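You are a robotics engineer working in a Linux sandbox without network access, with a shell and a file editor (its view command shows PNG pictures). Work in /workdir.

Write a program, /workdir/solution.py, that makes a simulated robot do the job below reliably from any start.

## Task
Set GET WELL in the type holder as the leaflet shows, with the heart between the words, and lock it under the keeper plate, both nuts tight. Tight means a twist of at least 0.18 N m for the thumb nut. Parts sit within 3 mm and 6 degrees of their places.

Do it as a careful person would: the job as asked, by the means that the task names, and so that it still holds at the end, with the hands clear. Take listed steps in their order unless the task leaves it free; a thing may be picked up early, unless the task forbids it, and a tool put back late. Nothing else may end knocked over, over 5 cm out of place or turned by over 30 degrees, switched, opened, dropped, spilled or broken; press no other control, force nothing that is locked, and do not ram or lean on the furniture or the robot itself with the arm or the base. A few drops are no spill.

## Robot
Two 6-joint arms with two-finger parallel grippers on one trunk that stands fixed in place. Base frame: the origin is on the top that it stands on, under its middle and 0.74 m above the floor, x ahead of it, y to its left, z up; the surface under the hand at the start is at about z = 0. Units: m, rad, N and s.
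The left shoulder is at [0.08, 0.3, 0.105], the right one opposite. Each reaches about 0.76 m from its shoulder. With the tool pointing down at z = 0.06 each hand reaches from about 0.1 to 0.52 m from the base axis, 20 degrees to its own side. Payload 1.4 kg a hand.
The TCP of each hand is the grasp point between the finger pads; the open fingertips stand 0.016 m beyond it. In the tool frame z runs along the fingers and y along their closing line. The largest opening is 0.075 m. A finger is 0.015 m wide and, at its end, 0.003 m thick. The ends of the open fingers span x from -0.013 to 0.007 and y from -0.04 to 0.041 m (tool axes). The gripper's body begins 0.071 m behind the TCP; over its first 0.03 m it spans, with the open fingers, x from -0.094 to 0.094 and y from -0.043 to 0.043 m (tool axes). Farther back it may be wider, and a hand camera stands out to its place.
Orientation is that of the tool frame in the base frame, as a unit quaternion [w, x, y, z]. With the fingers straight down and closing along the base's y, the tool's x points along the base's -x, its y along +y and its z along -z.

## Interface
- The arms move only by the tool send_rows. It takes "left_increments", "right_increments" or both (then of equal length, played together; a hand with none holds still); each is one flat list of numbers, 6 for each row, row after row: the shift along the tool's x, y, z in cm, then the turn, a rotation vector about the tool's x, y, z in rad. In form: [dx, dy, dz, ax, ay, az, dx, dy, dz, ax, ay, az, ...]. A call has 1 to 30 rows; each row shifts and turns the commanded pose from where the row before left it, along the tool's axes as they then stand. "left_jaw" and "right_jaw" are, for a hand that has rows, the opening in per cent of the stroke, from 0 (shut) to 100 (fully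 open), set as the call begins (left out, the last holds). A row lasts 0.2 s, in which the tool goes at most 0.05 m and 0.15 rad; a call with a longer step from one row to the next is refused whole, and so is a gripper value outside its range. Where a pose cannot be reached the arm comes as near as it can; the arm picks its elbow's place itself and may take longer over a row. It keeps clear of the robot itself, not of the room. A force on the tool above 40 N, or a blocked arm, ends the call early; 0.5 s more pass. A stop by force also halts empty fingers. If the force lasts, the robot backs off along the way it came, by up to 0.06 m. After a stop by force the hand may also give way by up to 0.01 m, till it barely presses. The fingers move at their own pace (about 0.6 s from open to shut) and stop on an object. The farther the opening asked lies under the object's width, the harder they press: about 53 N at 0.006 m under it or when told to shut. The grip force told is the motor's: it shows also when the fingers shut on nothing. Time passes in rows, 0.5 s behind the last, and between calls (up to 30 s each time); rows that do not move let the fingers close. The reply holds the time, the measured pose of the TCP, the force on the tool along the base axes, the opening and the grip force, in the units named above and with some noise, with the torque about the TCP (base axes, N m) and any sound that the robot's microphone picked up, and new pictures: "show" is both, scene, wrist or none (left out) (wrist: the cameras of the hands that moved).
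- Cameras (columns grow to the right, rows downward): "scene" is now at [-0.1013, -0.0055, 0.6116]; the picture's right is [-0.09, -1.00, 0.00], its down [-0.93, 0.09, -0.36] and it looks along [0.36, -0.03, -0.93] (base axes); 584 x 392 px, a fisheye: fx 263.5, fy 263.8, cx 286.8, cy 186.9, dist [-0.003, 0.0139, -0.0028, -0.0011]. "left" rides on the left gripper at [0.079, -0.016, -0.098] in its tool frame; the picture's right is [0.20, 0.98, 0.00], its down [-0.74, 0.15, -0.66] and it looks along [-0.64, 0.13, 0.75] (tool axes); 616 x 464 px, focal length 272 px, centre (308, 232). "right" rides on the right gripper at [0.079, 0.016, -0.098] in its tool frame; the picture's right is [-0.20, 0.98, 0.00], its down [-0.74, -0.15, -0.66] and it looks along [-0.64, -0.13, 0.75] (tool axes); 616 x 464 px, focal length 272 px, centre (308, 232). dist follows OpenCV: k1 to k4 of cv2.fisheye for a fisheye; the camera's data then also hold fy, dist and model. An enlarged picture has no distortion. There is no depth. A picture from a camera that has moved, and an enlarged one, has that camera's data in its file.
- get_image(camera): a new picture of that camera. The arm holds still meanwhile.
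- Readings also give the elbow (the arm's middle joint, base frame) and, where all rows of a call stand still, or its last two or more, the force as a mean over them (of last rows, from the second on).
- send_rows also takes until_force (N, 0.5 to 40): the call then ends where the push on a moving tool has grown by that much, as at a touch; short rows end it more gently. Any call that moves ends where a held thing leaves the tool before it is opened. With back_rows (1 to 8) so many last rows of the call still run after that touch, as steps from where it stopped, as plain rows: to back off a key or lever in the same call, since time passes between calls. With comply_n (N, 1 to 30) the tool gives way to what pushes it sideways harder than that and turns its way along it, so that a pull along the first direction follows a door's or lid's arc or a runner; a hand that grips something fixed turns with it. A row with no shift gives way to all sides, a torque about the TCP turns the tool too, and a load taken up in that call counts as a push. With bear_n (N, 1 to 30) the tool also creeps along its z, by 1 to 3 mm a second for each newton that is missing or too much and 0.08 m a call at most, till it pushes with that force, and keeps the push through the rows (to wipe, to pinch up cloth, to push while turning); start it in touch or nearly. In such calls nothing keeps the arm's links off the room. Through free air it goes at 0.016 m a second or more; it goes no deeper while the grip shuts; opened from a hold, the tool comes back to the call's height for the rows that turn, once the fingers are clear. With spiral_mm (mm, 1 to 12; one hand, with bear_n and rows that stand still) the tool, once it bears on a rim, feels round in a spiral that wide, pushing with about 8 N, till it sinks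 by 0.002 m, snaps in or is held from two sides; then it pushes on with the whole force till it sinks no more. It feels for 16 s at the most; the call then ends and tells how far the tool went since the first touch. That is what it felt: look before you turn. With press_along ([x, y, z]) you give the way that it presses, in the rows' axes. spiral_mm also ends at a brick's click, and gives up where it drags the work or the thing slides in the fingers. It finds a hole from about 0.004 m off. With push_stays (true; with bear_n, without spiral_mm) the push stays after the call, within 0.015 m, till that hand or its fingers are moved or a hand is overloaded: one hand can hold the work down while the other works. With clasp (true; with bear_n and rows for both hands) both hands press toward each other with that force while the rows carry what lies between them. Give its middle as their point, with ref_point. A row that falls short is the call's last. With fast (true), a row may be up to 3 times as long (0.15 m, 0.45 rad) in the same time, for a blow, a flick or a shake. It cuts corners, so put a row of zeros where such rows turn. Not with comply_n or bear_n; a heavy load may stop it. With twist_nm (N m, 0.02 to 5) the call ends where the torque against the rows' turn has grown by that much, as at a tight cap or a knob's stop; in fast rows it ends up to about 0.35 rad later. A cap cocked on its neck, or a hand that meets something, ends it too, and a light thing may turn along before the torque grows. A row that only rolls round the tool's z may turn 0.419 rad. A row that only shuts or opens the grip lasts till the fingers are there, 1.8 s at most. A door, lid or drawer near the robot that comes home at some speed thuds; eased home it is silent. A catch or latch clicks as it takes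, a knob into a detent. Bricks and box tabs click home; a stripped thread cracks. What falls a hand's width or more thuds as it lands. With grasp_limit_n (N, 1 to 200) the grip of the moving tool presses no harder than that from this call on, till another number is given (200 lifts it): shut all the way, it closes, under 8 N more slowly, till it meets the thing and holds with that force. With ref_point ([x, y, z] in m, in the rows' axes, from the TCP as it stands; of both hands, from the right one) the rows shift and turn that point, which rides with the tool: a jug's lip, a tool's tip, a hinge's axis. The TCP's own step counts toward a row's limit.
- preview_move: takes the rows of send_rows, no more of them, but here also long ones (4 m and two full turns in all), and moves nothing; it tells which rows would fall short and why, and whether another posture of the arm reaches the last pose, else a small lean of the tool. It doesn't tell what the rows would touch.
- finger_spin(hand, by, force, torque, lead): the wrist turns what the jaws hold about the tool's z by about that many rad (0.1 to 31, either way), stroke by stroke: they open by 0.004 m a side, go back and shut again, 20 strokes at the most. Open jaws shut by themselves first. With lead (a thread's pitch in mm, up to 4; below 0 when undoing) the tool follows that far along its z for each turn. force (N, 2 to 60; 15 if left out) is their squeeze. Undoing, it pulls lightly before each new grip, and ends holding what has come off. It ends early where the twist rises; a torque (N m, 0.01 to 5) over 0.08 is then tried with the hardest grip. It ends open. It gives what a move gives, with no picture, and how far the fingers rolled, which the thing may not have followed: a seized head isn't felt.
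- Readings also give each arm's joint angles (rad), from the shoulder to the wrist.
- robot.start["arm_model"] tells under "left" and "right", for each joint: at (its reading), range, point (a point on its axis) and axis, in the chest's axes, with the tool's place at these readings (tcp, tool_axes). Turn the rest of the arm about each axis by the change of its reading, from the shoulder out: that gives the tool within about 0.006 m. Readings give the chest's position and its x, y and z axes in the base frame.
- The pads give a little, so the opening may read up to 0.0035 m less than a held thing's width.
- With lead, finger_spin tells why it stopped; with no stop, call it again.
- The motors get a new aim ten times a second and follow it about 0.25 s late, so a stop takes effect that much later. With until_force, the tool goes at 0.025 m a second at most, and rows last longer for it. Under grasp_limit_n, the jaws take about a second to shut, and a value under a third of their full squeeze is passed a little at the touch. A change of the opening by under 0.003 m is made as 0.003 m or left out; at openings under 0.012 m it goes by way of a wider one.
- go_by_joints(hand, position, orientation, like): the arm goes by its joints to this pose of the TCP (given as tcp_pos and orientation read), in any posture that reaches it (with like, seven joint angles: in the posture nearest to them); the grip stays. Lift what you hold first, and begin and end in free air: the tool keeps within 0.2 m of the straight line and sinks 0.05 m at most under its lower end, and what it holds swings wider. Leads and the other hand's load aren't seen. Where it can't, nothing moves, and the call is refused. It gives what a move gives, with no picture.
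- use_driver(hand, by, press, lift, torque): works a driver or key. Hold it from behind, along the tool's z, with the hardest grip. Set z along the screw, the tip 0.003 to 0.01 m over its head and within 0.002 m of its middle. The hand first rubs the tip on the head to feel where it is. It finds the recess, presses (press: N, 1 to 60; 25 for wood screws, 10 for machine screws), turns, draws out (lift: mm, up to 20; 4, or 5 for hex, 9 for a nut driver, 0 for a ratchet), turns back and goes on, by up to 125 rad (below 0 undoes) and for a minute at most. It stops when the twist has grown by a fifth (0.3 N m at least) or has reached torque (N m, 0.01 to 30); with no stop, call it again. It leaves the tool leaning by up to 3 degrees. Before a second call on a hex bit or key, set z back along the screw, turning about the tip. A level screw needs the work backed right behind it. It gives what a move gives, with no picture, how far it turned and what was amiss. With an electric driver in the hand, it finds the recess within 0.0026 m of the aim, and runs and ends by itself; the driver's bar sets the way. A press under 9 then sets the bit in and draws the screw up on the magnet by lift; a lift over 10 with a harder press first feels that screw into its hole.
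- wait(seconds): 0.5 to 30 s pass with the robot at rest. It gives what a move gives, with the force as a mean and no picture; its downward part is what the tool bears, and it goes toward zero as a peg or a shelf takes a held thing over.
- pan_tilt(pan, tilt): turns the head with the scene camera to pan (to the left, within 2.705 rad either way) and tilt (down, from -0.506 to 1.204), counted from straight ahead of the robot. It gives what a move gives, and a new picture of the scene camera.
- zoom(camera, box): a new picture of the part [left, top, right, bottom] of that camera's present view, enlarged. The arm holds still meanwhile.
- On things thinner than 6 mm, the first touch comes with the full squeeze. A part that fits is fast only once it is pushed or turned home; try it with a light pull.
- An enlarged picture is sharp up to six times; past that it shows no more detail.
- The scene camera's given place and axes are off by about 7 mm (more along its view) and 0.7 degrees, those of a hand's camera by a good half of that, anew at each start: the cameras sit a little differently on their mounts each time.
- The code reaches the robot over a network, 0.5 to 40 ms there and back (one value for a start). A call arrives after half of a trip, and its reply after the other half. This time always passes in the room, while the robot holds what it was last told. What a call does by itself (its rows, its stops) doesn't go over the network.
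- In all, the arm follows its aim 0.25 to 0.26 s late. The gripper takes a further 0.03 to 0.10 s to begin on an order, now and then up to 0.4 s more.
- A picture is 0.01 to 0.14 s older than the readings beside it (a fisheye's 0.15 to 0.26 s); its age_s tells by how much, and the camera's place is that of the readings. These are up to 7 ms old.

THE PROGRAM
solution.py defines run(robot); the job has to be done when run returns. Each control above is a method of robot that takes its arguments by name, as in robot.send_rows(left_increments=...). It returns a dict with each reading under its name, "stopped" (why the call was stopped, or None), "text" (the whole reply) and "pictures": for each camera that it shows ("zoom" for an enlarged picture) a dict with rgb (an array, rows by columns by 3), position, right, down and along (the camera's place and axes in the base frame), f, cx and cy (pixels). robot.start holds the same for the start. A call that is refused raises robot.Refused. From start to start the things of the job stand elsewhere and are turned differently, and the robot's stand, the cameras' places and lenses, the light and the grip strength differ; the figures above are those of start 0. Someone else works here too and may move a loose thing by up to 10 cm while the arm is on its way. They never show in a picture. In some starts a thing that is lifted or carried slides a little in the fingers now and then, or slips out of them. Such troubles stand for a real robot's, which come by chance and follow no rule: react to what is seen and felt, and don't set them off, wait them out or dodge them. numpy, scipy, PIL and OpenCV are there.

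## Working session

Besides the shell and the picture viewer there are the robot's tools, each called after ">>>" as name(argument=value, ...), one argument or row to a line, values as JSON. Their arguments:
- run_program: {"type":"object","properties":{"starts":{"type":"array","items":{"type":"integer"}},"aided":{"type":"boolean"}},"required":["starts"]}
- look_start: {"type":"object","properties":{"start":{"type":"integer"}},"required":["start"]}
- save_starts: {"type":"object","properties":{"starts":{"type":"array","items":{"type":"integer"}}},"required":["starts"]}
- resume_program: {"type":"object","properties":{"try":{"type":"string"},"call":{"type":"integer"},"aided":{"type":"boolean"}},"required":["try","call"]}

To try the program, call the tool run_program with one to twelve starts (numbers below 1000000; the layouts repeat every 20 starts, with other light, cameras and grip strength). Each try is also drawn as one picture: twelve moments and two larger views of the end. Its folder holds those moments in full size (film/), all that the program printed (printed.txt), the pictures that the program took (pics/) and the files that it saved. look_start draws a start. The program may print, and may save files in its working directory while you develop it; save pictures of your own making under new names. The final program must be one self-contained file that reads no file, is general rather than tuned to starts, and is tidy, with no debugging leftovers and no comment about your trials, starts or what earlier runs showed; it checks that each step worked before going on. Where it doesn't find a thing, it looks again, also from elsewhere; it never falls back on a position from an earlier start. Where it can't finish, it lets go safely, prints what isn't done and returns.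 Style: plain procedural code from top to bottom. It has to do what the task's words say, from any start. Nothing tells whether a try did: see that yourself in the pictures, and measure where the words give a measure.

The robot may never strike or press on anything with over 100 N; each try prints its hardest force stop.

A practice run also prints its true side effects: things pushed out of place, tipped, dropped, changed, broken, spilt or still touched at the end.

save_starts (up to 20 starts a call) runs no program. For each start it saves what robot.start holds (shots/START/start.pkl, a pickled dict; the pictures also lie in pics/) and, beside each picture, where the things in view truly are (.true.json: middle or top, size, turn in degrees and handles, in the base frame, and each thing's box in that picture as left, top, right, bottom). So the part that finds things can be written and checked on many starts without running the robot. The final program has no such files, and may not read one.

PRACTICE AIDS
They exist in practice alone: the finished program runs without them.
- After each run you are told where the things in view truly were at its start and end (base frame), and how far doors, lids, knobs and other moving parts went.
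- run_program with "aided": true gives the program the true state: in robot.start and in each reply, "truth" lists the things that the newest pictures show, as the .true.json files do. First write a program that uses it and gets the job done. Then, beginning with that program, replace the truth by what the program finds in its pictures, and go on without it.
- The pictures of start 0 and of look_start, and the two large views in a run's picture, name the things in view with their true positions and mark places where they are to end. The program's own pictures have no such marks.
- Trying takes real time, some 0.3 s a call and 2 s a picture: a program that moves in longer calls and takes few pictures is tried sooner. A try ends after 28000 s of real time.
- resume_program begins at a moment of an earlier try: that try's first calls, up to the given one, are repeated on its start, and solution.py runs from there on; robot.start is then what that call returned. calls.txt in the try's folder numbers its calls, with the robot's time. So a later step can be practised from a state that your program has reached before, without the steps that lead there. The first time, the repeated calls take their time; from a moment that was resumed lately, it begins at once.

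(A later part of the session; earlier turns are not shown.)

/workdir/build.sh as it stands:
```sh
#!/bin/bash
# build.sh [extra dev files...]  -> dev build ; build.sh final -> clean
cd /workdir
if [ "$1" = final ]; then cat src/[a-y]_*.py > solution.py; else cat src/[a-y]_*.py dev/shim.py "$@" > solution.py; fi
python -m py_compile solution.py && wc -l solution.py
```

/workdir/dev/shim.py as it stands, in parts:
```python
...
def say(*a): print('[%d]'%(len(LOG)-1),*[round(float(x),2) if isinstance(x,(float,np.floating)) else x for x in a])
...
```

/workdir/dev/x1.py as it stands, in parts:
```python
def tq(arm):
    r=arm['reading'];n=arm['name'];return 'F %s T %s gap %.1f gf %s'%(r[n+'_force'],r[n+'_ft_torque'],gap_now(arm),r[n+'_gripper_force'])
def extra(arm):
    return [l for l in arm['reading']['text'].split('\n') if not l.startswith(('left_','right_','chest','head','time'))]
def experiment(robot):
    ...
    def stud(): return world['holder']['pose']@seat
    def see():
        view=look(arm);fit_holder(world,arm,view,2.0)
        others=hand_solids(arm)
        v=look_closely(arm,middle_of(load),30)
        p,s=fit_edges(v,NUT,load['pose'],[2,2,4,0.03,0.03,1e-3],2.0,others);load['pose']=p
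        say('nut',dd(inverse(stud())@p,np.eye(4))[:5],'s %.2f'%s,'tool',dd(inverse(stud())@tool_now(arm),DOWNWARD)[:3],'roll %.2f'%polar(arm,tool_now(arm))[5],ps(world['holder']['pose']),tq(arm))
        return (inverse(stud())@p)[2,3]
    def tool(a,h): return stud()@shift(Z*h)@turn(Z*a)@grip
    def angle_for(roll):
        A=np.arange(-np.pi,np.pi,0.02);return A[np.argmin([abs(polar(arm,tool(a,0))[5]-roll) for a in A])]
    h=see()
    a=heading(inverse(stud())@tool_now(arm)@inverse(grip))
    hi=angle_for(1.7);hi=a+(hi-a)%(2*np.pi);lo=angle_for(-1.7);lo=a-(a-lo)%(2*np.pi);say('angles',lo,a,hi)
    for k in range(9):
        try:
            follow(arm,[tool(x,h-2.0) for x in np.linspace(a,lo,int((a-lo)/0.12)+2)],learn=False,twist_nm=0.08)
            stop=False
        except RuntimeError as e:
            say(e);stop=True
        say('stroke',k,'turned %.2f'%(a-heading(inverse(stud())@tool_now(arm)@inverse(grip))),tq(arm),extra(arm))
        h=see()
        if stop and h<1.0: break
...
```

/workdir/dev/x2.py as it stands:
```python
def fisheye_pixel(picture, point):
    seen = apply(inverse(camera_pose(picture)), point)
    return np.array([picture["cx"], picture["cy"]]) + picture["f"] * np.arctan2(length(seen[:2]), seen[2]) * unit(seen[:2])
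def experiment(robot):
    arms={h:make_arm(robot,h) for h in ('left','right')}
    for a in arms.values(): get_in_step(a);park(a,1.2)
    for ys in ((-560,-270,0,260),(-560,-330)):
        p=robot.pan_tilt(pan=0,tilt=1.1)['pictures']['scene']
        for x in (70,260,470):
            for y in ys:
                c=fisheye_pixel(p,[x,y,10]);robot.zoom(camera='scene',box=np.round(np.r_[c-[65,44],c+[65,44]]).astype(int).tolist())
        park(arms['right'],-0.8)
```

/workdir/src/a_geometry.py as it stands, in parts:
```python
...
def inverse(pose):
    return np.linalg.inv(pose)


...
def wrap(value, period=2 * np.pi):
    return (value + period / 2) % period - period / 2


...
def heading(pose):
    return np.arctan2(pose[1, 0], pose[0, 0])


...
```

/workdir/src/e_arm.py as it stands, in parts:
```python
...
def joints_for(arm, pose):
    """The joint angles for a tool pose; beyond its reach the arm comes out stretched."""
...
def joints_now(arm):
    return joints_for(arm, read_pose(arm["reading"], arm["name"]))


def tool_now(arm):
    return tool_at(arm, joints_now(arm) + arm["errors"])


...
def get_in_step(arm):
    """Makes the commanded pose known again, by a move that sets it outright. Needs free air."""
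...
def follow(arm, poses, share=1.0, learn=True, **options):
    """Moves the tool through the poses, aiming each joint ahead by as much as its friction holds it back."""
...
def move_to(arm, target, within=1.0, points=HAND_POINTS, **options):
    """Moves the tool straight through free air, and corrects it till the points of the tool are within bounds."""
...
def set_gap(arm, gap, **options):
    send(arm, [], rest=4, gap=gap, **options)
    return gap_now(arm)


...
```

>>> resume_program(
  try="010_start3",
  call=801,
)

```text
start 3: the program ran to its end; ended at 945 s after 141 calls; force stops 0; side effects: none; picture: runs/012_start3/film.png
truly, at the start (base frame, m): type holder middle [0.305, -0.13, 0.026], turned -90.0 degrees; letter g block middle [0.457, 0.071, 0.019], turned -130.0 degrees; letter e block middle [0.162, -0.464, 0.013], turned -8.0 degrees; letter t block middle [0.423, 0.211, 0.019], turned -117.0 degrees; letter w block middle [0.473, -0.32, 0.019], turned -117.0 degrees; letter e block middle [0.363, 0.093, 0.019], turned -1.0 degrees; letter l block middle [0.471, -0.393, 0.019], turned 176.0 degrees; letter l block middle [0.242, 0.057, 0.019], turned -67.0 degrees; keeper plate middle [0.425, -0.13, 0.018], turned -90.0 degrees; thumb nut middle [0.395, 0.14, 0.015], turned -90.0 degrees; thumb nut middle [0.395, -0.4, 0.015], turned -90.0 degrees; letter c block middle [0.32, -0.33, 0.019], turned -83.0 degrees; gingham middle [0.298, 0.414, 0.024], its own corners [[0.328, 0.511, 0.003], [0.226, 0.451, 0.001], [0.268, 0.474, 0.027], [0.417, 0.331, 0.001]], 22% lying open; plate rest middle [0.425, -0.13, 0.011], turned -90.0 degrees; project board middle [0.475, -0.13, 0.003], turned -90.0 degrees; letter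 f block middle [0.32, 0.07, 0.019], turned -90.0 degrees
truly, at the end (base frame, m): type holder middle [0.305, -0.13, 0.026], turned -90.0 degrees; letter g block middle [0.304, -0.062, 0.029], turned -90.0 degrees; letter e block middle [0.304, -0.081, 0.029], turned -90.0 degrees; letter t block middle [0.305, -0.101, 0.029], turned -90.0 degrees; heart block middle [0.304, -0.12, 0.029], turned -90.0 degrees; letter e block middle [0.304, -0.159, 0.029], turned -90.0 degrees; letter l block middle [0.305, -0.199, 0.029], turned -90.0 degrees; letter l block middle [0.305, -0.179, 0.029], turned -90.0 degrees; keeper plate middle [0.304, -0.13, 0.031], turned -90.0 degrees; thumb nut middle [0.304, -0.026, 0.047], turned 166.0 degrees; letter f block middle [0.32, 0.07, 0.019], turned -90.0 degrees; plate rest middle [0.425, -0.13, 0.011], turned -90.0 degrees; project board middle [0.475, -0.13, 0.003], turned -90.0 degrees; gingham middle [0.298, 0.414, 0.024], its own corners [[0.328, 0.511, 0.003], [0.226, 0.451, 0.001], [0.268, 0.474, 0.027], [0.417, 0.331, 0.001]], 22% lying open; leaflet middle [0.656, -0.13, 0.139], turned -90.0 degrees
```

```bash
cd /workdir; grep -v '^$' runs/012_start3/printed.txt | cut -c1-260 | tail -90
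```

```text
[2] nut [ 0.4 -0.1  6.8 -0.3 -0.2] s 0.77 tool [ 0.8 -0.5 31.2] roll 0.19 (311.2 -128.8 22.9 yaw -89.8 tilt 0.3) F [0.9, 0.6, 0.5] T [-0.02, 0.02, -0.01] gap 26.6 gf 55.0
[2] angles -2.56 -0.52 1.08
[3] the right arm stopped: stopped in row 11 (right hand): the torque grew by the amount asked; the commanded pose is now the measured one
[3] stroke 0 turned 0.96 F [-0.6, 0.4, -1.9] T [-0.46, 0.14, -0.05] gap 26.9 gf 55.4 ["right joints allow a turn about the tool's z of: [1.396, -2.793]", 'stopped in row 11 (right hand): the torque grew by the amount asked; the commanded pose is now the measur
[5] nut [ 0.1  0.1  5.6 -0.7 -0.2] s 0.80 tool [ 0.  -0.4 29.8] roll -0.69 (311.1 -128.6 23.2 yaw -89.8 tilt 0.3) F [-0.6, 0.4, -1.9] T [-0.46, 0.14, -0.05] gap 26.9 gf 55.4
[10] nut [ 0.2 -0.6  5.   0.1  0. ] s 0.75 tool [ 0.5  1.9 27.4] roll 1.70 (311.2 -128.8 23.4 yaw -89.8 tilt 0.2) F [0.6, 2.5, 0.6] T [-0.01, 0.01, -0.01] gap 41.6 gf 0.0
[13] gripped F [2.0, 1.0, 0.3] T [-0.08, 0.03, 0.01] gap 27.2 gf 13.4
[14] the right arm stopped: stopped in row 5 (right hand): the torque grew by the amount asked; the commanded pose is now the measured one
[14] stroke 1 turned 0.24 F [-0.5, 1.6, 2.6] T [0.07, -0.12, -0.04] gap 27.2 gf 12.7 ["right joints allow a turn about the tool's z of: [3.665, -0.349]", 'stopped in row 5 (right hand): the torque grew by the amount asked; the commanded pose is now the measure
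[16] nut [-0.3 -0.4  4.8  0.2  0.1] s 0.73 tool [-0.1 -0.5 28.5] roll 1.46 (311.2 -128.7 23.4 yaw -89.9 tilt 0.1) F [-0.5, 1.6, 2.6] T [0.07, -0.12, -0.04] gap 27.2 gf 12.7
[21] nut [ 0.2 -0.5  5.1  0.2  0.1] s 0.75 tool [-0.2 -1.5 29.9] roll 1.70 (311.2 -128.8 23.3 yaw -89.8 tilt 0.1) F [1.3, 1.8, 0.2] T [0.02, 0.05, 0.02] gap 42.2 gf 0.0
[23] gripped F [-1.1, -0.5, -0.5] T [-0.01, 0.0, -0.03] gap 27.2 gf 12.8
[25] stroke 2 turned 3.64 F [-0.5, 1.2, 0.4] T [0.03, -0.14, 0.03] gap 26.9 gf 13.1 ["right joints allow a turn about the tool's z of: [0.349, -3.84]"]
[27] nut [ 0.3  0.   4.6 -0.3  0.1] s 0.78 tool [-0.   0.  29.1] roll -1.70 (311.1 -128.5 23.6 yaw -89.7 tilt 0.1) F [-0.5, 1.2, 0.4] T [0.03, -0.14, 0.03] gap 26.9 gf 13.1
[32] nut [ 0.1 -0.5  4.5  0.2  0.2] s 0.73 tool [ 2.5  2.6 29.3] roll 1.68 (311.2 -128.8 23.4 yaw -89.7 tilt 0.1) F [1.7, 0.9, -0.1] T [-0.02, 0.01, 0.0] gap 41.9 gf 0.1
[34] gripped F [1.0, 0.2, -0.2] T [-0.01, 0.02, 0.02] gap 27.2 gf 12.6
[35] the right arm stopped: stopped in row 8 (right hand): the torque grew by the amount asked; the commanded pose is now the measured one
[35] stroke 3 turned 0.67 F [-0.1, 0.8, 1.9] T [0.0, -0.02, -0.08] gap 27.2 gf 12.6 ["right joints allow a turn about the tool's z of: [3.316, -0.873]", 'stopped in row 8 (right hand): the torque grew by the amount asked; the commanded pose is now the measured
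[37] nut [-0.4 -0.1  4.3  0.3  0.3] s 0.75 tool [-0.4 -0.4 28.6] roll 1.05 (311.1 -128.8 23.5 yaw -89.9 tilt 0.2) F [-0.1, 0.8, 1.9] T [0.0, -0.02, -0.08] gap 27.2 gf 12.6
[42] nut [ 0.1 -0.5  4.5  0.1  0.2] s 0.74 tool [ 0.6  1.5 29.8] roll 1.69 (311.2 -128.8 23.4 yaw -89.7 tilt 0.1) F [1.4, 1.4, 0.3] T [-0.04, -0.02, 0.0] gap 42.2 gf 0.0
[44] gripped F [2.3, 2.1, 0.5] T [-0.11, 0.11, -0.01] gap 26.6 gf 13.2
[45] the right arm stopped: stopped in row 5 (right hand): the torque grew by the amount asked; the commanded pose is now the measured one
[45] stroke 4 turned 0.23 F [-0.7, 0.7, 2.4] T [0.12, -0.14, -0.02] gap 26.6 gf 13.0 ["right joints allow a turn about the tool's z of: [3.665, -0.349]", 'stopped in row 5 (right hand): the torque grew by the amount asked; the commanded pose is now the measure
[47] nut [-0.2 -0.4  4.3  0.2  0.2] s 0.73 tool [ 0.6  0.2 29. ] roll 1.47 (311.2 -128.7 23.4 yaw -89.8 tilt 0.0) F [-0.7, 0.7, 2.4] T [0.12, -0.14, -0.02] gap 26.6 gf 13.0
[52] nut [ 0.3 -0.4  4.6  0.4  0.3] s 0.75 tool [-0.5  0.1 30.3] roll 1.70 (311.2 -128.7 23.3 yaw -89.8 tilt 0.0) F [1.2, 2.0, 0.8] T [-0.02, 0.03, -0.03] gap 41.6 gf 0.1
[54] gripped F [-0.2, 0.5, 1.9] T [0.03, 0.01, -0.03] gap 27.2 gf 13.7
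[55] the right arm stopped: stopped in row 4 (right hand): the torque grew by the amount asked; the commanded pose is now the measured one
[55] stroke 5 turned 0.07 F [0.1, -0.2, 1.5] T [0.18, -0.04, -0.02] gap 27.2 gf 13.9 ["right joints allow a turn about the tool's z of: [3.84, -0.175]", 'stopped in row 4 (right hand): the torque grew by the amount asked; the commanded pose is now the measured
[57] nut [-0.1 -0.1  4.6  0.5  0.1] s 0.76 tool [ 0.  -0.5 27.3] roll 1.63 (311.1 -128.8 23.2 yaw -89.8 tilt 0.0) F [0.1, -0.2, 1.5] T [0.18, -0.04, -0.02] gap 27.2 gf 13.9
[62] nut [-0.1 -0.2  4.6  0.5  0.2] s 0.75 tool [-0.7 -0.1 31. ] roll 1.71 (311.2 -128.8 23.2 yaw -89.8 tilt 0.1) F [1.0, 2.0, -0.8] T [0.03, -0.03, 0.0] gap 42.2 gf 0.0
[64] gripped F [-1.1, 0.0, 2.2] T [-0.02, 0.01, 0.03] gap 27.2 gf 13.0
[66] stroke 6 turned 3.62 F [0.2, -0.8, -0.1] T [0.09, -0.13, 0.07] gap 27.2 gf 13.2 ["right joints allow a turn about the tool's z of: [0.349, -3.84]"]
[68] nut [ 0.3  0.   3.8 -0.2  0.1] s 0.79 tool [ 0.4  0.3 28.4] roll -1.68 (311.1 -128.5 23.5 yaw -89.8 tilt 0.0) F [0.2, -0.8, -0.1] T [0.09, -0.13, 0.07] gap 27.2 gf 13.2
[73] nut [ 0.1 -0.6  3.8  0.2  0.2] s 0.76 tool [ 2.   2.3 29.7] roll 1.69 (311.2 -128.8 23.3 yaw -89.8 tilt 0.0) F [1.3, 0.4, 0.5] T [-0.01, -0.02, -0.01] gap 42.2 gf 0.1
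[76] gripped F [1.2, 1.5, -0.8] T [-0.03, 0.05, -0.04] gap 27.2 gf 13.3
[78] stroke 7 turned 3.63 F [1.1, 0.8, 0.2] T [0.01, -0.14, 0.05] gap 26.9 gf 12.8 ["right joints allow a turn about the tool's z of: [0.349, -3.84]"]
[80] nut [ 0.4  0.1  3.4 -0.1  0. ] s 0.78 tool [ 0.2  0.1 27.3] roll -1.69 (311.1 -128.6 23.4 yaw -89.8 tilt 0.1) F [1.1, 0.8, 0.2] T [0.01, -0.14, 0.05] gap 26.9 gf 12.8
[85] nut [ 0.3 -0.5  3.3  0.2  0.2] s 0.75 tool [ 4.9  0.7 29.1] roll 1.69 (311.2 -128.7 23.3 yaw -89.7 tilt 0.0) F [1.6, 1.4, 0.5] T [-0.01, -0.03, -0.03] gap 41.9 gf 0.0
[91] gripped F [-0.8, -1.9, 0.0] T [-0.03, 0.0, -0.02] gap 26.9 gf 13.4
[92] the right arm stopped: stopped in row 11 (right hand): the torque grew by the amount asked; the commanded pose is now the measured one
[92] stroke 8 turned 0.88 F [-0.1, 0.8, 2.1] T [0.08, -0.11, -0.06] gap 26.6 gf 12.7 ["right joints allow a turn about the tool's z of: [3.142, -1.047]", 'stopped in row 11 (right hand): the torque grew by the amount asked; the commanded pose is now the measur
[94] nut [-0.6  0.   2.8  0.1  0. ] s 0.78 tool [-1.4 -0.3 28.3] roll 0.85 (311.1 -128.9 23.5 yaw -89.8 tilt 0.0) F [-0.1, 0.8, 2.1] T [0.08, -0.11, -0.06] gap 26.6 gf 12.7
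[99] nut [ 0.2 -0.3  3.3  0.4  0.3] s 0.75 tool [-0.4 -0.2 30.7] roll 1.70 (311.2 -128.7 23.3 yaw -89.8 tilt 0.0) F [1.2, 1.1, 0.9] T [-0.01, -0.01, 0.01] gap 41.6 gf 0.1
[102] gripped F [0.9, 2.4, 1.0] T [-0.09, 0.09, 0.01] gap 26.9 gf 13.4
[103] 0 roll 1.696 F [2.3, 1.3, -0.2] T [-0.29, 0.27, 0.02] gap 26.6 gf 54.2 ["right joints allow a turn about the tool's z of: [3.84, -0.349]"]
[104] 1 roll 1.676 F [1.8, 2.8, 0.8] T [-0.36, 0.29, 0.05] gap 26.6 gf 53.9 ["right joints allow a turn about the tool's z of: [3.84, -0.349]"]
[105] 2 roll 1.657 F [2.1, 1.8, -0.2] T [-0.37, 0.31, 0.06] gap 26.6 gf 54.0 ["right joints allow a turn about the tool's z of: [3.84, -0.349]"]
[106] 3 roll 1.638 F [1.3, 1.1, 0.2] T [-0.4, 0.34, 0.07] gap 26.6 gf 54.8 ["right joints allow a turn about the tool's z of: [3.84, -0.349]"]
[107] 4 roll 1.627 F [1.5, 0.3, 0.1] T [-0.32, 0.3, 0.03] gap 26.6 gf 54.6 ["right joints allow a turn about the tool's z of: [3.84, -0.349]"]
[108] 5 roll 1.606 F [1.2, 0.3, 0.7] T [-0.49, 0.38, 0.04] gap 26.6 gf 54.5 ["right joints allow a turn about the tool's z of: [3.84, -0.349]"]
[109] 6 roll 1.586 F [0.6, -0.7, 0.5] T [-0.38, 0.33, 0.06] gap 26.6 gf 54.3 ["right joints allow a turn about the tool's z of: [3.84, -0.349]"]
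[110] 7 roll 1.563 F [1.1, 0.7, 0.1] T [-0.37, 0.44, 0.03] gap 26.6 gf 54.5 ["right joints allow a turn about the tool's z of: [3.84, -0.349]"]
[111] 8 roll 1.542 F [1.9, 1.1, -0.8] T [-0.45, 0.47, 0.05] gap 26.6 gf 54.7 ["right joints allow a turn about the tool's z of: [3.665, -0.349]"]
[112] 9 roll 1.516 F [1.3, -0.6, -0.2] T [-0.25, 0.24, 0.04] gap 26.6 gf 54.3 ["right joints allow a turn about the tool's z of: [3.665, -0.524]"]
[114] nut [-0.3 -0.4  2.9  0.2  0.2] s 0.72 tool [ 0.3 -0.8 28.2] roll 1.52 (311.1 -128.7 23.2 yaw -89.8 tilt 0.0) F [1.3, -0.6, -0.2] T [-0.25, 0.24, 0.04] gap 26.6 gf 54.3
[115] 10 roll 1.504 F [0.3, 1.0, 0.3] T [-0.28, 0.36, 0.05] gap 26.6 gf 54.3 ["right joints allow a turn about the tool's z of: [3.665, -0.524]"]
[116] 11 roll 1.474 F [-0.1, -0.6, 0.3] T [-0.05, 0.11, 0.04] gap 26.6 gf 54.3 ["right joints allow a turn about the tool's z of: [3.665, -0.524]"]
[117] 12 roll 1.461 F [0.7, -0.9, -0.4] T [-0.21, 0.3, 0.07] gap 26.6 gf 55.1 ["right joints allow a turn about the tool's z of: [3.665, -0.524]"]
[118] 13 roll 1.445 F [2.1, -0.6, -0.1] T [-0.1, 0.12, 0.08] gap 26.6 gf 54.5 ["right joints allow a turn about the tool's z of: [3.665, -0.524]"]
[119] 14 roll 1.411 F [0.4, -0.8, -0.4] T [-0.22, 0.34, 0.01] gap 26.6 gf 54.1 ["right joints allow a turn about the tool's z of: [3.665, -0.524]"]
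[120] 15 roll 1.400 F [0.4, -0.6, -0.5] T [-0.05, 0.07, 0.05] gap 26.2 gf 54.4 ["right joints allow a turn about the tool's z of: [3.665, -0.524]"]
[121] 16 roll 1.383 F [0.2, -0.5, -0.3] T [-0.02, 0.03, 0.06] gap 26.2 gf 54.0 ["right joints allow a turn about the tool's z of: [3.491, -0.524]"]
[122] 17 roll 1.357 F [-0.6, -2.7, 0.0] T [0.04, -0.08, 0.07] gap 26.2 gf 54.1 ["right joints allow a turn about the tool's z of: [3.491, -0.698]"]
[123] 18 roll 1.339 F [-0.8, -1.6, -0.6] T [-0.15, 0.22, 0.06] gap 26.2 gf 53.9 ["right joints allow a turn about the tool's z of: [3.491, -0.698]"]
[124] 19 roll 1.322 F [0.3, -1.1, 0.3] T [-0.11, 0.05, 0.02] gap 26.2 gf 53.3 ["right joints allow a turn about the tool's z of: [3.491, -0.698]"]
[126] nut [-0.2 -0.3  3.1  0.3  0.1] s 0.76 tool [ 0.2 -0.9 28.3] roll 1.32 (310.9 -128.7 23.2 yaw -89.8 tilt 0.0) F [0.3, -1.1, 0.3] T [-0.11, 0.05, 0.02] gap 26.2 gf 53.3
[127] 20 roll 1.308 F [0.4, -1.8, -0.2] T [-0.03, 0.06, 0.04] gap 26.2 gf 53.7 ["right joints allow a turn about the tool's z of: [3.491, -0.698]"]
[128] 21 roll 1.285 F [0.8, -0.8, -0.3] T [-0.25, 0.39, 0.03] gap 26.2 gf 53.8 ["right joints allow a turn about the tool's z of: [3.491, -0.698]"]
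[129] 22 roll 1.267 F [1.4, -1.2, 0.1] T [-0.26, 0.42, 0.06] gap 26.2 gf 53.9 ["right joints allow a turn about the tool's z of: [3.491, -0.698]"]
[130] 23 roll 1.246 F [1.9, 0.0, 0.0] T [-0.23, 0.49, 0.05] gap 26.2 gf 53.9 ["right joints allow a turn about the tool's z of: [3.491, -0.698]"]
[131] 24 roll 1.220 F [0.5, -0.5, -0.4] T [-0.21, 0.53, 0.02] gap 26.2 gf 53.4 ["right joints allow a turn about the tool's z of: [3.491, -0.698]"]
[132] 25 roll 1.211 F [1.2, -0.3, 0.2] T [-0.2, 0.51, 0.06] gap 26.2 gf 52.9 ["right joints allow a turn about the tool's z of: [3.316, -0.698]"]
[133] 26 roll 1.191 F [1.7, -0.1, 0.1] T [-0.22, 0.4, 0.04] gap 26.2 gf 53.3 ["right joints allow a turn about the tool's z of: [3.316, -0.873]"]
[134] 27 roll 1.166 F [1.2, -1.1, 0.4] T [-0.12, 0.14, 0.08] gap 26.2 gf 53.5 ["right joints allow a turn about the tool's z of: [3.316, -0.873]"]
[135] 28 roll 1.152 F [0.9, 0.2, -0.9] T [-0.11, 0.14, 0.06] gap 26.2 gf 53.3 ["right joints allow a turn about the tool's z of: [3.316, -0.873]"]
[136] 29 roll 1.129 F [1.9, -0.9, 0.5] T [-0.14, 0.36, 0.06] gap 26.2 gf 53.3 ["right joints allow a turn about the tool's z of: [3.316, -0.873]"]
[138] nut [-0.3 -0.2  3.   0.3  0.2] s 0.74 tool [ 0.1 -0.9 28.4] roll 1.13 (310.7 -128.7 23.2 yaw -89.9 tilt 0.1) F [1.9, -0.9, 0.5] T [-0.14, 0.36, 0.06] gap 26.2 gf 53.3
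[140] nut [-0.3 -0.3  3.   0.1  0.1] s 0.78 tool [ 0.1 -0.9 28.4] roll 1.13 (310.7 -128.8 23.2 yaw -89.9 tilt 0.1) F [1.9, -0.9, 0.5] T [-0.14, 0.36, 0.06] gap 26.2 gf 53.3
calls 142 cpu 4
```

```bash
cd /workdir && python - <<'EOF'
s=open('dev/x1.py').read()
head=s[:s.index("    for k in range(9):")]
body='''    for k in range(16):
        stop=False
        A=np.linspace(a,lo,int((a-lo)/0.125)+2)[1:]
        try:
            follow(arm,[tool(x,h-1.5) for x in A],learn=False,twist_nm=0.22)
        except RuntimeError as e:
            say(e);stop=True
        say('stroke',k,'turned %.2f'%((a-heading(inverse(stud())@tool_now(arm)@inverse(grip)))%(2*np.pi)),tq(arm))
        if stop or h<1.5: h=see()
        set_gap(arm,42)
        a=heading(inverse(stud())@tool_now(arm)@inverse(grip));a=lo+wrap(a-lo-1.7)+1.7
        if not arm['in_step']: get_in_step(arm)
        follow(arm,[tool(x,h+1) for x in np.linspace(a,hi,int((hi-a)/0.125)+2)[1:]],learn=False)
        h=see();a=hi
        move_to(arm,tool(a,h),1.5)
        if stop and h<1.0: break
        set_gap(arm,0,grasp_limit_n=15)
    set_gap(arm,0,grasp_limit_n=200);say('hard',tq(arm))
    for k in range(30):
        a-=0.03
        follow(arm,[tool(a,h)],learn=False,rest=2);r=arm['reading']
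        say(k,'turned %.3f'%((hi-heading(inverse(stud())@tool_now(arm)@inverse(grip))+1)%(2*np.pi)-1),'lag',((joints_for(arm,arm['command'])-joints_now(arm))*1e3).round(),tq(arm),extra(arm)[1:])
        if k%5==4: see()
        if abs(r['right_ft_torque'][2])>1.2: break
    see()
    set_gap(arm,42)
'''
open('dev/x2.py','w').write(head+body)
EOF
./build.sh dev/w1.py dev/st_010_start3_801.py dev/x2.py
```

```text
1704 solution.py
```

>>> resume_program(
  try="010_start3",
  call=801,
)

```text
start 3: the program ran to its end; ended at 1051 s after 181 calls; force stops 0; side effects: none; picture: runs/013_start3/film.png
truly, at the start (base frame, m): type holder middle [0.305, -0.13, 0.026], turned -90.0 degrees; letter g block middle [0.457, 0.071, 0.019], turned -130.0 degrees; letter e block middle [0.162, -0.464, 0.013], turned -8.0 degrees; letter t block middle [0.423, 0.211, 0.019], turned -117.0 degrees; letter w block middle [0.473, -0.32, 0.019], turned -117.0 degrees; letter e block middle [0.363, 0.093, 0.019], turned -1.0 degrees; letter l block middle [0.471, -0.393, 0.019], turned 176.0 degrees; letter l block middle [0.242, 0.057, 0.019], turned -67.0 degrees; keeper plate middle [0.425, -0.13, 0.018], turned -90.0 degrees; thumb nut middle [0.395, 0.14, 0.015], turned -90.0 degrees; thumb nut middle [0.395, -0.4, 0.015], turned -90.0 degrees; letter c block middle [0.32, -0.33, 0.019], turned -83.0 degrees; gingham middle [0.298, 0.414, 0.024], its own corners [[0.328, 0.511, 0.003], [0.226, 0.451, 0.001], [0.268, 0.474, 0.027], [0.417, 0.331, 0.001]], 22% lying open; plate rest middle [0.425, -0.13, 0.011], turned -90.0 degrees; project board middle [0.475, -0.13, 0.003], turned -90.0 degrees; letter f block middle [0.32, 0.07, 0.019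], turned -90.0 degrees
truly, at the end (base frame, m): type holder middle [0.305, -0.13, 0.026], turned -90.0 degrees; letter g block middle [0.305, -0.061, 0.029], turned -90.0 degrees; letter e block middle [0.305, -0.081, 0.029], turned -90.0 degrees; letter t block middle [0.305, -0.1, 0.029], turned -90.0 degrees; letter l block middle [0.304, -0.198, 0.029], turned -90.0 degrees; letter l block middle [0.305, -0.179, 0.029], turned -90.0 degrees; keeper plate middle [0.305, -0.129, 0.031], turned -90.0 degrees; thumb nut middle [0.305, -0.026, 0.043], turned -131.0 degrees; letter f block middle [0.32, 0.07, 0.019], turned -90.0 degrees; plate rest middle [0.425, -0.13, 0.011], turned -90.0 degrees; project board middle [0.475, -0.13, 0.003], turned -90.0 degrees; gingham middle [0.298, 0.414, 0.024], its own corners [[0.328, 0.511, 0.003], [0.226, 0.451, 0.001], [0.268, 0.474, 0.027], [0.417, 0.331, 0.001]], 22% lying open; leaflet middle [0.656, -0.13, 0.139], turned -90.0 degrees
```

```bash
cd /workdir; grep -v '^$' runs/013_start3/printed.txt | cut -c1-230 | tail -90
```

```text
[2] nut [ 0.4 -0.1  6.8 -0.3 -0.2] s 0.77 tool [ 0.8 -0.5 31.2] roll 0.19 (311.2 -128.8 22.9 yaw -89.8 tilt 0.3) F [0.9, 0.6, 0.5] T [-0.02, 0.02, -0.01] gap 26.6 gf 55.0
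[2] angles -2.56 -0.52 1.08
[3] stroke 0 turned 2.03 F [0.7, 0.6, 1.3] T [-0.19, 0.1, 0.03] gap 26.6 gf 55.4
[8] nut [ 0.2 -0.5  4.8  0.1  0.1] s 0.75 tool [ 2.5  1.4 29.9] roll 1.68 (311.2 -128.9 23.4 yaw -89.8 tilt 0.2) F [2.0, 1.5, 0.1] T [0.01, 0.0, -0.06] gap 41.6 gf 0.1
[13] stroke 1 turned 3.62 F [0.3, 0.4, 1.6] T [0.02, -0.09, 0.02] gap 27.2 gf 13.8
[18] nut [ 0.2 -0.5  4.3  0.2  0.1] s 0.76 tool [ 2.2  0.4 30.1] roll 1.70 (311.2 -128.9 23.4 yaw -89.8 tilt 0.1) F [1.0, 1.1, -0.3] T [-0.03, 0.0, -0.04] gap 42.2 gf 0.1
[23] stroke 2 turned 3.63 F [0.3, 0.1, 1.1] T [0.01, -0.11, 0.07] gap 27.2 gf 13.1
[28] nut [ 0.3 -0.6  3.8  0.3  0. ] s 0.75 tool [ 0.6 -1.6 29.2] roll 1.70 (311.1 -128.8 23.3 yaw -89.8 tilt 0.1) F [0.8, 1.8, 1.2] T [-0.03, -0.02, -0.02] gap 42.2 gf 0.2
[33] stroke 3 turned 3.63 F [0.9, 0.5, -0.1] T [-0.04, -0.03, 0.03] gap 26.9 gf 10.0
[38] nut [ 0.2 -0.5  3.3  0.4  0.2] s 0.73 tool [ 0.5 -1.6 28.7] roll 1.69 (311.1 -128.8 23.2 yaw -89.8 tilt 0.1) F [1.4, 0.7, -0.3] T [-0.03, 0.0, -0.05] gap 41.9 gf 0.0
[42] stroke 4 turned 3.62 F [0.2, 0.4, 0.6] T [0.04, -0.11, 0.03] gap 26.6 gf 12.6
[47] nut [ 0.3 -0.2  3.1  0.7  0.2] s 0.75 tool [ 1.7 -1.8 29.2] roll 1.70 (311.1 -128.8 23.2 yaw -89.8 tilt 0.1) F [0.6, 1.3, -0.3] T [-0.03, 0.02, 0.05] gap 41.6 gf 0.0
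[56] stroke 5 turned 3.63 F [0.8, 2.2, -1.9] T [-0.02, -0.06, 0.03] gap 26.6 gf 14.1
[61] nut [ 0.1 -0.4  2.1  0.4  0.2] s 0.74 tool [-0.9 -0.7 31. ] roll 1.69 (311.1 -128.8 23.2 yaw -89.8 tilt 0.1) F [0.8, 2.1, -0.2] T [-0.06, 0.01, -0.03] gap 41.6 gf 0.0
[69] stroke 6 turned 3.62 F [-0.7, 0.2, -1.8] T [0.03, -0.22, 0.02] gap 26.6 gf 13.2
[74] nut [ 0.1 -0.5  1.6  0.2  0. ] s 0.77 tool [ 0.4  0.4 30.8] roll 1.70 (311.1 -128.8 23.2 yaw -89.8 tilt 0.1) F [1.2, 1.1, -0.3] T [0.0, 0.02, 0.04] gap 41.6 gf 0.0
[79] stroke 7 turned 3.63 F [1.4, 1.2, -1.1] T [-0.08, -0.05, 0.01] gap 26.6 gf 13.1
[84] nut [ 0.1 -0.5  0.9  0.3 -0. ] s 0.75 tool [-0.5  0.8 30. ] roll 1.69 (311.1 -128.8 23.2 yaw -89.8 tilt 0.1) F [1.7, 2.2, -0.9] T [0.0, 0.02, 0.01] gap 41.6 gf 0.1
[89] stroke 8 turned 3.62 F [0.7, 0.8, 0.6] T [0.03, -0.17, 0.03] gap 26.6 gf 12.8
[91] nut [ 0.2 -0.   0.5 -0.3  0.2] s 0.80 tool [ 0.6  0.3 25.9] roll -1.68 (310.9 -128.5 23.4 yaw -89.8 tilt 0.0) F [0.7, 0.8, 0.6] T [0.03, -0.17, 0.03] gap 26.6 gf 12.8
[96] nut [ 0.2 -0.5  0.4  0.3 -0. ] s 0.72 tool [ 2.1  3.2 25. ] roll 1.70 (311.1 -128.8 23.3 yaw -89.8 tilt 0.0) F [2.0, 1.8, 1.0] T [-0.02, -0.03, 0.0] gap 41.6 gf 0.0
[101] stroke 9 turned 3.62 F [0.3, 0.0, 0.1] T [0.04, -0.14, 0.03] gap 26.6 gf 12.9
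[103] nut [ 0.4  0.1 -0.3  0.   0.3] s 0.79 tool [ 0.3  0.3 23.1] roll -1.68 (310.9 -128.4 23.5 yaw -89.8 tilt 0.0) F [0.3, 0.0, 0.1] T [0.04, -0.14, 0.03] gap 26.6 gf 12.9
[108] nut [ 0.4 -0.5 -0.1  0.4  0.1] s 0.74 tool [ 2.1  1.5 23.9] roll 1.69 (311.1 -128.8 23.2 yaw -89.8 tilt 0.1) F [1.3, 1.5, 0.1] T [-0.03, 0.0, 0.02] gap 41.6 gf 0.0
[112] stroke 10 turned 3.60 F [1.2, -0.1, -0.1] T [-0.04, 0.03, 0.32] gap 26.6 gf 12.8
[114] nut [ 0.3 -0.  -0.7 -0.2  0. ] s 0.80 tool [-0.2 -0.1 22.6] roll -1.66 (310.9 -128.5 23.4 yaw -89.8 tilt 0.1) F [1.2, -0.1, -0.1] T [-0.04, 0.03, 0.32] gap 26.6 gf 12.8
[119] nut [ 0.1 -0.5 -0.7  0.3  0. ] s 0.72 tool [ 1.4  0.8 24.5] roll 1.70 (311.1 -128.8 23.2 yaw -89.8 tilt 0.0) F [0.8, 1.4, 0.0] T [-0.05, 0.0, 0.0] gap 41.6 gf 0.1
[122] the right arm stopped: stopped in row 3 (right hand): the torque grew by the amount asked; the commanded pose is now the measured one
[122] stroke 11 turned 0.12 F [1.1, 0.4, 1.7] T [0.03, 0.0, -0.18] gap 27.2 gf 15.9
[124] nut [-0.1 -0.3 -0.6  0.3  0. ] s 0.73 tool [ 0.3 -0.1 24. ] roll 1.58 (311.0 -128.7 23.1 yaw -89.8 tilt 0.1) F [1.1, 0.4, 1.7] T [0.03, 0.0, -0.18] gap 27.2 gf 15.9
[129] nut [-0.6 -0.  -0.   0.4  0.3] s 0.75 tool [-3.1  1.9 22.7] roll 1.68 (311.0 -128.7 23.1 yaw -89.8 tilt 0.1) F [0.8, 1.7, 0.1] T [-0.01, -0.03, 0.0] gap 42.2 gf 0.0
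[136] hard F [1.2, 3.0, -0.4] T [-0.1, 0.16, -0.06] gap 26.2 gf 54.9
[137] 0 turned 0.011 lag [  3.  25. -27.   9.   9. -31.] F [-0.6, -2.6, -0.2] T [0.13, -0.17, 0.21] gap 26.2 gf 55.1 []
[138] 1 turned 0.044 lag [ -5.  22. -22.   4.  10. -32.] F [-1.4, -1.9, -0.2] T [-0.08, -0.12, 0.28] gap 26.2 gf 55.0 []
[139] 2 turned 0.075 lag [ -5.  19. -18.   0.   9. -31.] F [-2.0, -3.2, -0.3] T [0.3, -0.19, 0.31] gap 26.2 gf 55.3 []
[140] 3 turned 0.096 lag [  4.  19. -17. -16.   7. -37.] F [-0.6, -3.4, 0.2] T [0.2, -0.14, 0.35] gap 26.2 gf 55.6 []
[141] 4 turned 0.125 lag [ -5.  18. -16. -18.   9. -41.] F [-0.3, -2.8, -0.3] T [-0.01, 0.14, 0.34] gap 26.2 gf 55.5 []
[143] nut [-0.1 -0.2 -0.6  0.5  0. ] s 0.70 tool [ 0.5  0.3 24.6] roll 1.59 (311.0 -128.7 23.1 yaw -89.8 tilt 0.1) F [-0.3, -2.8, -0.3] T [-0.01, 0.14, 0.34] gap 26.2 gf 55.5
[144] 5 turned 0.151 lag [ -5.  17. -13. -23.   8. -45.] F [-1.5, -2.7, -0.2] T [0.05, -0.08, 0.38] gap 26.2 gf 54.8 []
[145] 6 turned 0.183 lag [ -5.  17. -13. -22.  10. -42.] F [-1.9, -4.0, 0.4] T [0.21, -0.24, 0.42] gap 26.2 gf 55.3 []
[146] 7 turned 0.206 lag [ -4.  14.  -9. -27.   8. -49.] F [-2.2, -4.3, 0.3] T [0.26, -0.08, 0.42] gap 26.2 gf 54.6 []
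[147] 8 turned 0.221 lag [ -5. -20.  12. -21.   9. -64.] F [2.3, 0.1, 0.5] T [-0.12, 0.32, 0.48] gap 26.2 gf 55.2 []
[148] 9 turned 0.261 lag [ -4.  21. -19. -18.   8. -54.] F [-1.3, -3.4, 0.4] T [0.02, -0.14, 0.49] gap 26.2 gf 54.5 []
[150] nut [-0.2 -0.3 -0.7  0.5 -0. ] s 0.70 tool [ 0.5  0.1 24.5] roll 1.44 (311.0 -128.6 23.1 yaw -89.9 tilt 0.1) F [-1.3, -3.4, 0.4] T [0.02, -0.14, 0.49] gap 26.2 gf 54.5
[151] 10 turned 0.291 lag [ -9.  18. -15. -22.  13. -52.] F [-2.2, -4.7, 0.2] T [0.42, -0.45, 0.52] gap 26.2 gf 55.3 []
[152] 11 turned 0.317 lag [ -9.  17. -14. -24.  13. -56.] F [-1.7, -3.4, 0.2] T [0.17, -0.14, 0.54] gap 26.2 gf 55.0 []
[153] 12 turned 0.327 lag [ -9.  17. -20. -21.  13. -75.] F [1.3, -1.8, -0.4] T [-0.04, 0.24, 0.6] gap 26.2 gf 54.7 []
[154] 13 turned 0.369 lag [ -9.  18. -15. -24.  13. -64.] F [-1.1, -1.6, 0.5] T [0.12, -0.09, 0.56] gap 26.2 gf 54.7 []
[155] 14 turned 0.382 lag [ -8.  21. -19. -23.  11. -81.] F [-0.6, -1.6, 1.1] T [-0.06, 0.07, 0.62] gap 26.2 gf 54.9 []
[157] nut [ 0.3 -0.  -0.2  0.7 -0.2] s 0.68 tool [ 0.7  0.1 24.6] roll 1.32 (311.0 -128.5 23.2 yaw -89.9 tilt 0.1) F [-0.6, -1.6, 1.1] T [-0.06, 0.07, 0.62] gap 26.2 gf 54.9
[158] 15 turned 0.422 lag [-10.  19. -16. -24.  14. -70.] F [-2.3, -4.3, 0.3] T [0.18, -0.24, 0.63] gap 26.2 gf 55.2 []
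[159] 16 turned 0.442 lag [-10.  23. -21. -21.  13. -80.] F [-0.3, -2.2, 0.8] T [-0.05, 0.18, 0.62] gap 26.2 gf 54.9 []
[160] 17 turned 0.468 lag [-10.  23. -22. -21.  13. -83.] F [-2.4, -1.6, -0.7] T [0.02, 0.08, 0.73] gap 26.2 gf 54.9 []
[161] 18 turned 0.502 lag [-10.  18. -15. -26.  13. -79.] F [-2.2, -3.0, 0.6] T [0.16, -0.25, 0.74] gap 26.2 gf 54.6 []
[162] 19 turned 0.527 lag [-10.  19. -16. -26.  12. -83.] F [-2.5, -3.1, 0.4] T [0.15, -0.06, 0.76] gap 26.2 gf 54.7 []
[164] nut [-0.  -0.2 -0.4  0.5  0. ] s 0.66 tool [ 0.6  0.  24.7] roll 1.18 (311.0 -128.5 23.2 yaw -90.0 tilt 0.1) F [-2.5, -3.1, 0.4] T [0.15, -0.06, 0.76] gap 26.2 gf 54.7
[165] 20 turned 0.554 lag [-12.  22. -21. -23.  14. -86.] F [0.1, -1.6, 0.5] T [0.05, 0.13, 0.77] gap 26.6 gf 54.9 []
[166] 21 turned 0.584 lag [-12.  20. -17. -26.  12. -85.] F [-1.7, -3.5, 0.3] T [0.09, 0.04, 0.72] gap 26.6 gf 54.6 []
[167] 22 turned 0.616 lag [-12.  23. -22. -20.  13. -82.] F [-0.7, -1.5, 2.2] T [0.0, 0.07, 0.65] gap 26.6 gf 54.8 []
[168] 23 turned 0.657 lag [-13.  20. -18. -21.  12. -72.] F [-2.3, -2.6, 1.1] T [0.07, 0.07, 0.64] gap 26.6 gf 55.5 []
[169] 24 turned 0.690 lag [-13.  17. -13. -24.  12. -68.] F [-2.0, -2.4, 0.5] T [0.12, -0.01, 0.6] gap 26.6 gf 54.8 []
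[171] nut [-0.5 -0.1 -0.7  0.2 -0. ] s 0.70 tool [-1.1 -0.5 24.3] roll 1.02 (311.1 -129.0 23.5 yaw -90.0 tilt 0.1) F [-2.0, -2.4, 0.5] T [0.12, -0.01, 0.6] gap 26.6 gf 54.8
[172] 25 turned 0.716 lag [-12. -22.  13. -19.   8. -73.] F [1.0, 2.2, 1.3] T [0.01, 0.02, 0.61] gap 26.6 gf 54.7 []
[173] 26 turned 0.754 lag [-13.  23. -23. -10.   8. -65.] F [-1.4, -2.5, 0.1] T [-0.03, 0.07, 0.55] gap 26.6 gf 55.3 []
[174] 27 turned 0.787 lag [-13.  15. -12.  -6.   7. -62.] F [-2.3, -1.6, -0.1] T [0.13, -0.23, 0.53] gap 26.6 gf 54.5 []
[175] 28 turned 0.820 lag [-12. -19. -14. -11.   7. -59.] F [-0.3, -0.2, -0.7] T [-0.03, 0.1, 0.5] gap 26.6 gf 54.8 []
[176] 29 turned 0.857 lag [-10.  20. -17.   1.   3. -55.] F [-1.9, -1.7, 0.0] T [0.07, -0.22, 0.4] gap 26.6 gf 54.9 []
[178] nut [-0.7 -0.1 -0.9 -0.  -0.3] s 0.74 tool [-2.  -0.5 23.9] roll 0.87 (311.0 -129.2 23.5 yaw -90.0 tilt 0.1) F [-1.9, -1.7, 0.0] T [0.07, -0.22, 0.4] gap 26.6 gf 54.9
[180] nut [-0.8 -0.1 -0.9 -0.1 -0.4] s 0.74 tool [-2.1 -0.4 23.9] roll 0.87 (311.0 -129.3 23.5 yaw -90.0 tilt 0.1) F [-1.9, -1.7, 0.0] T [0.07, -0.22, 0.4] gap 26.6 gf 54.9
calls 182 cpu 5
```

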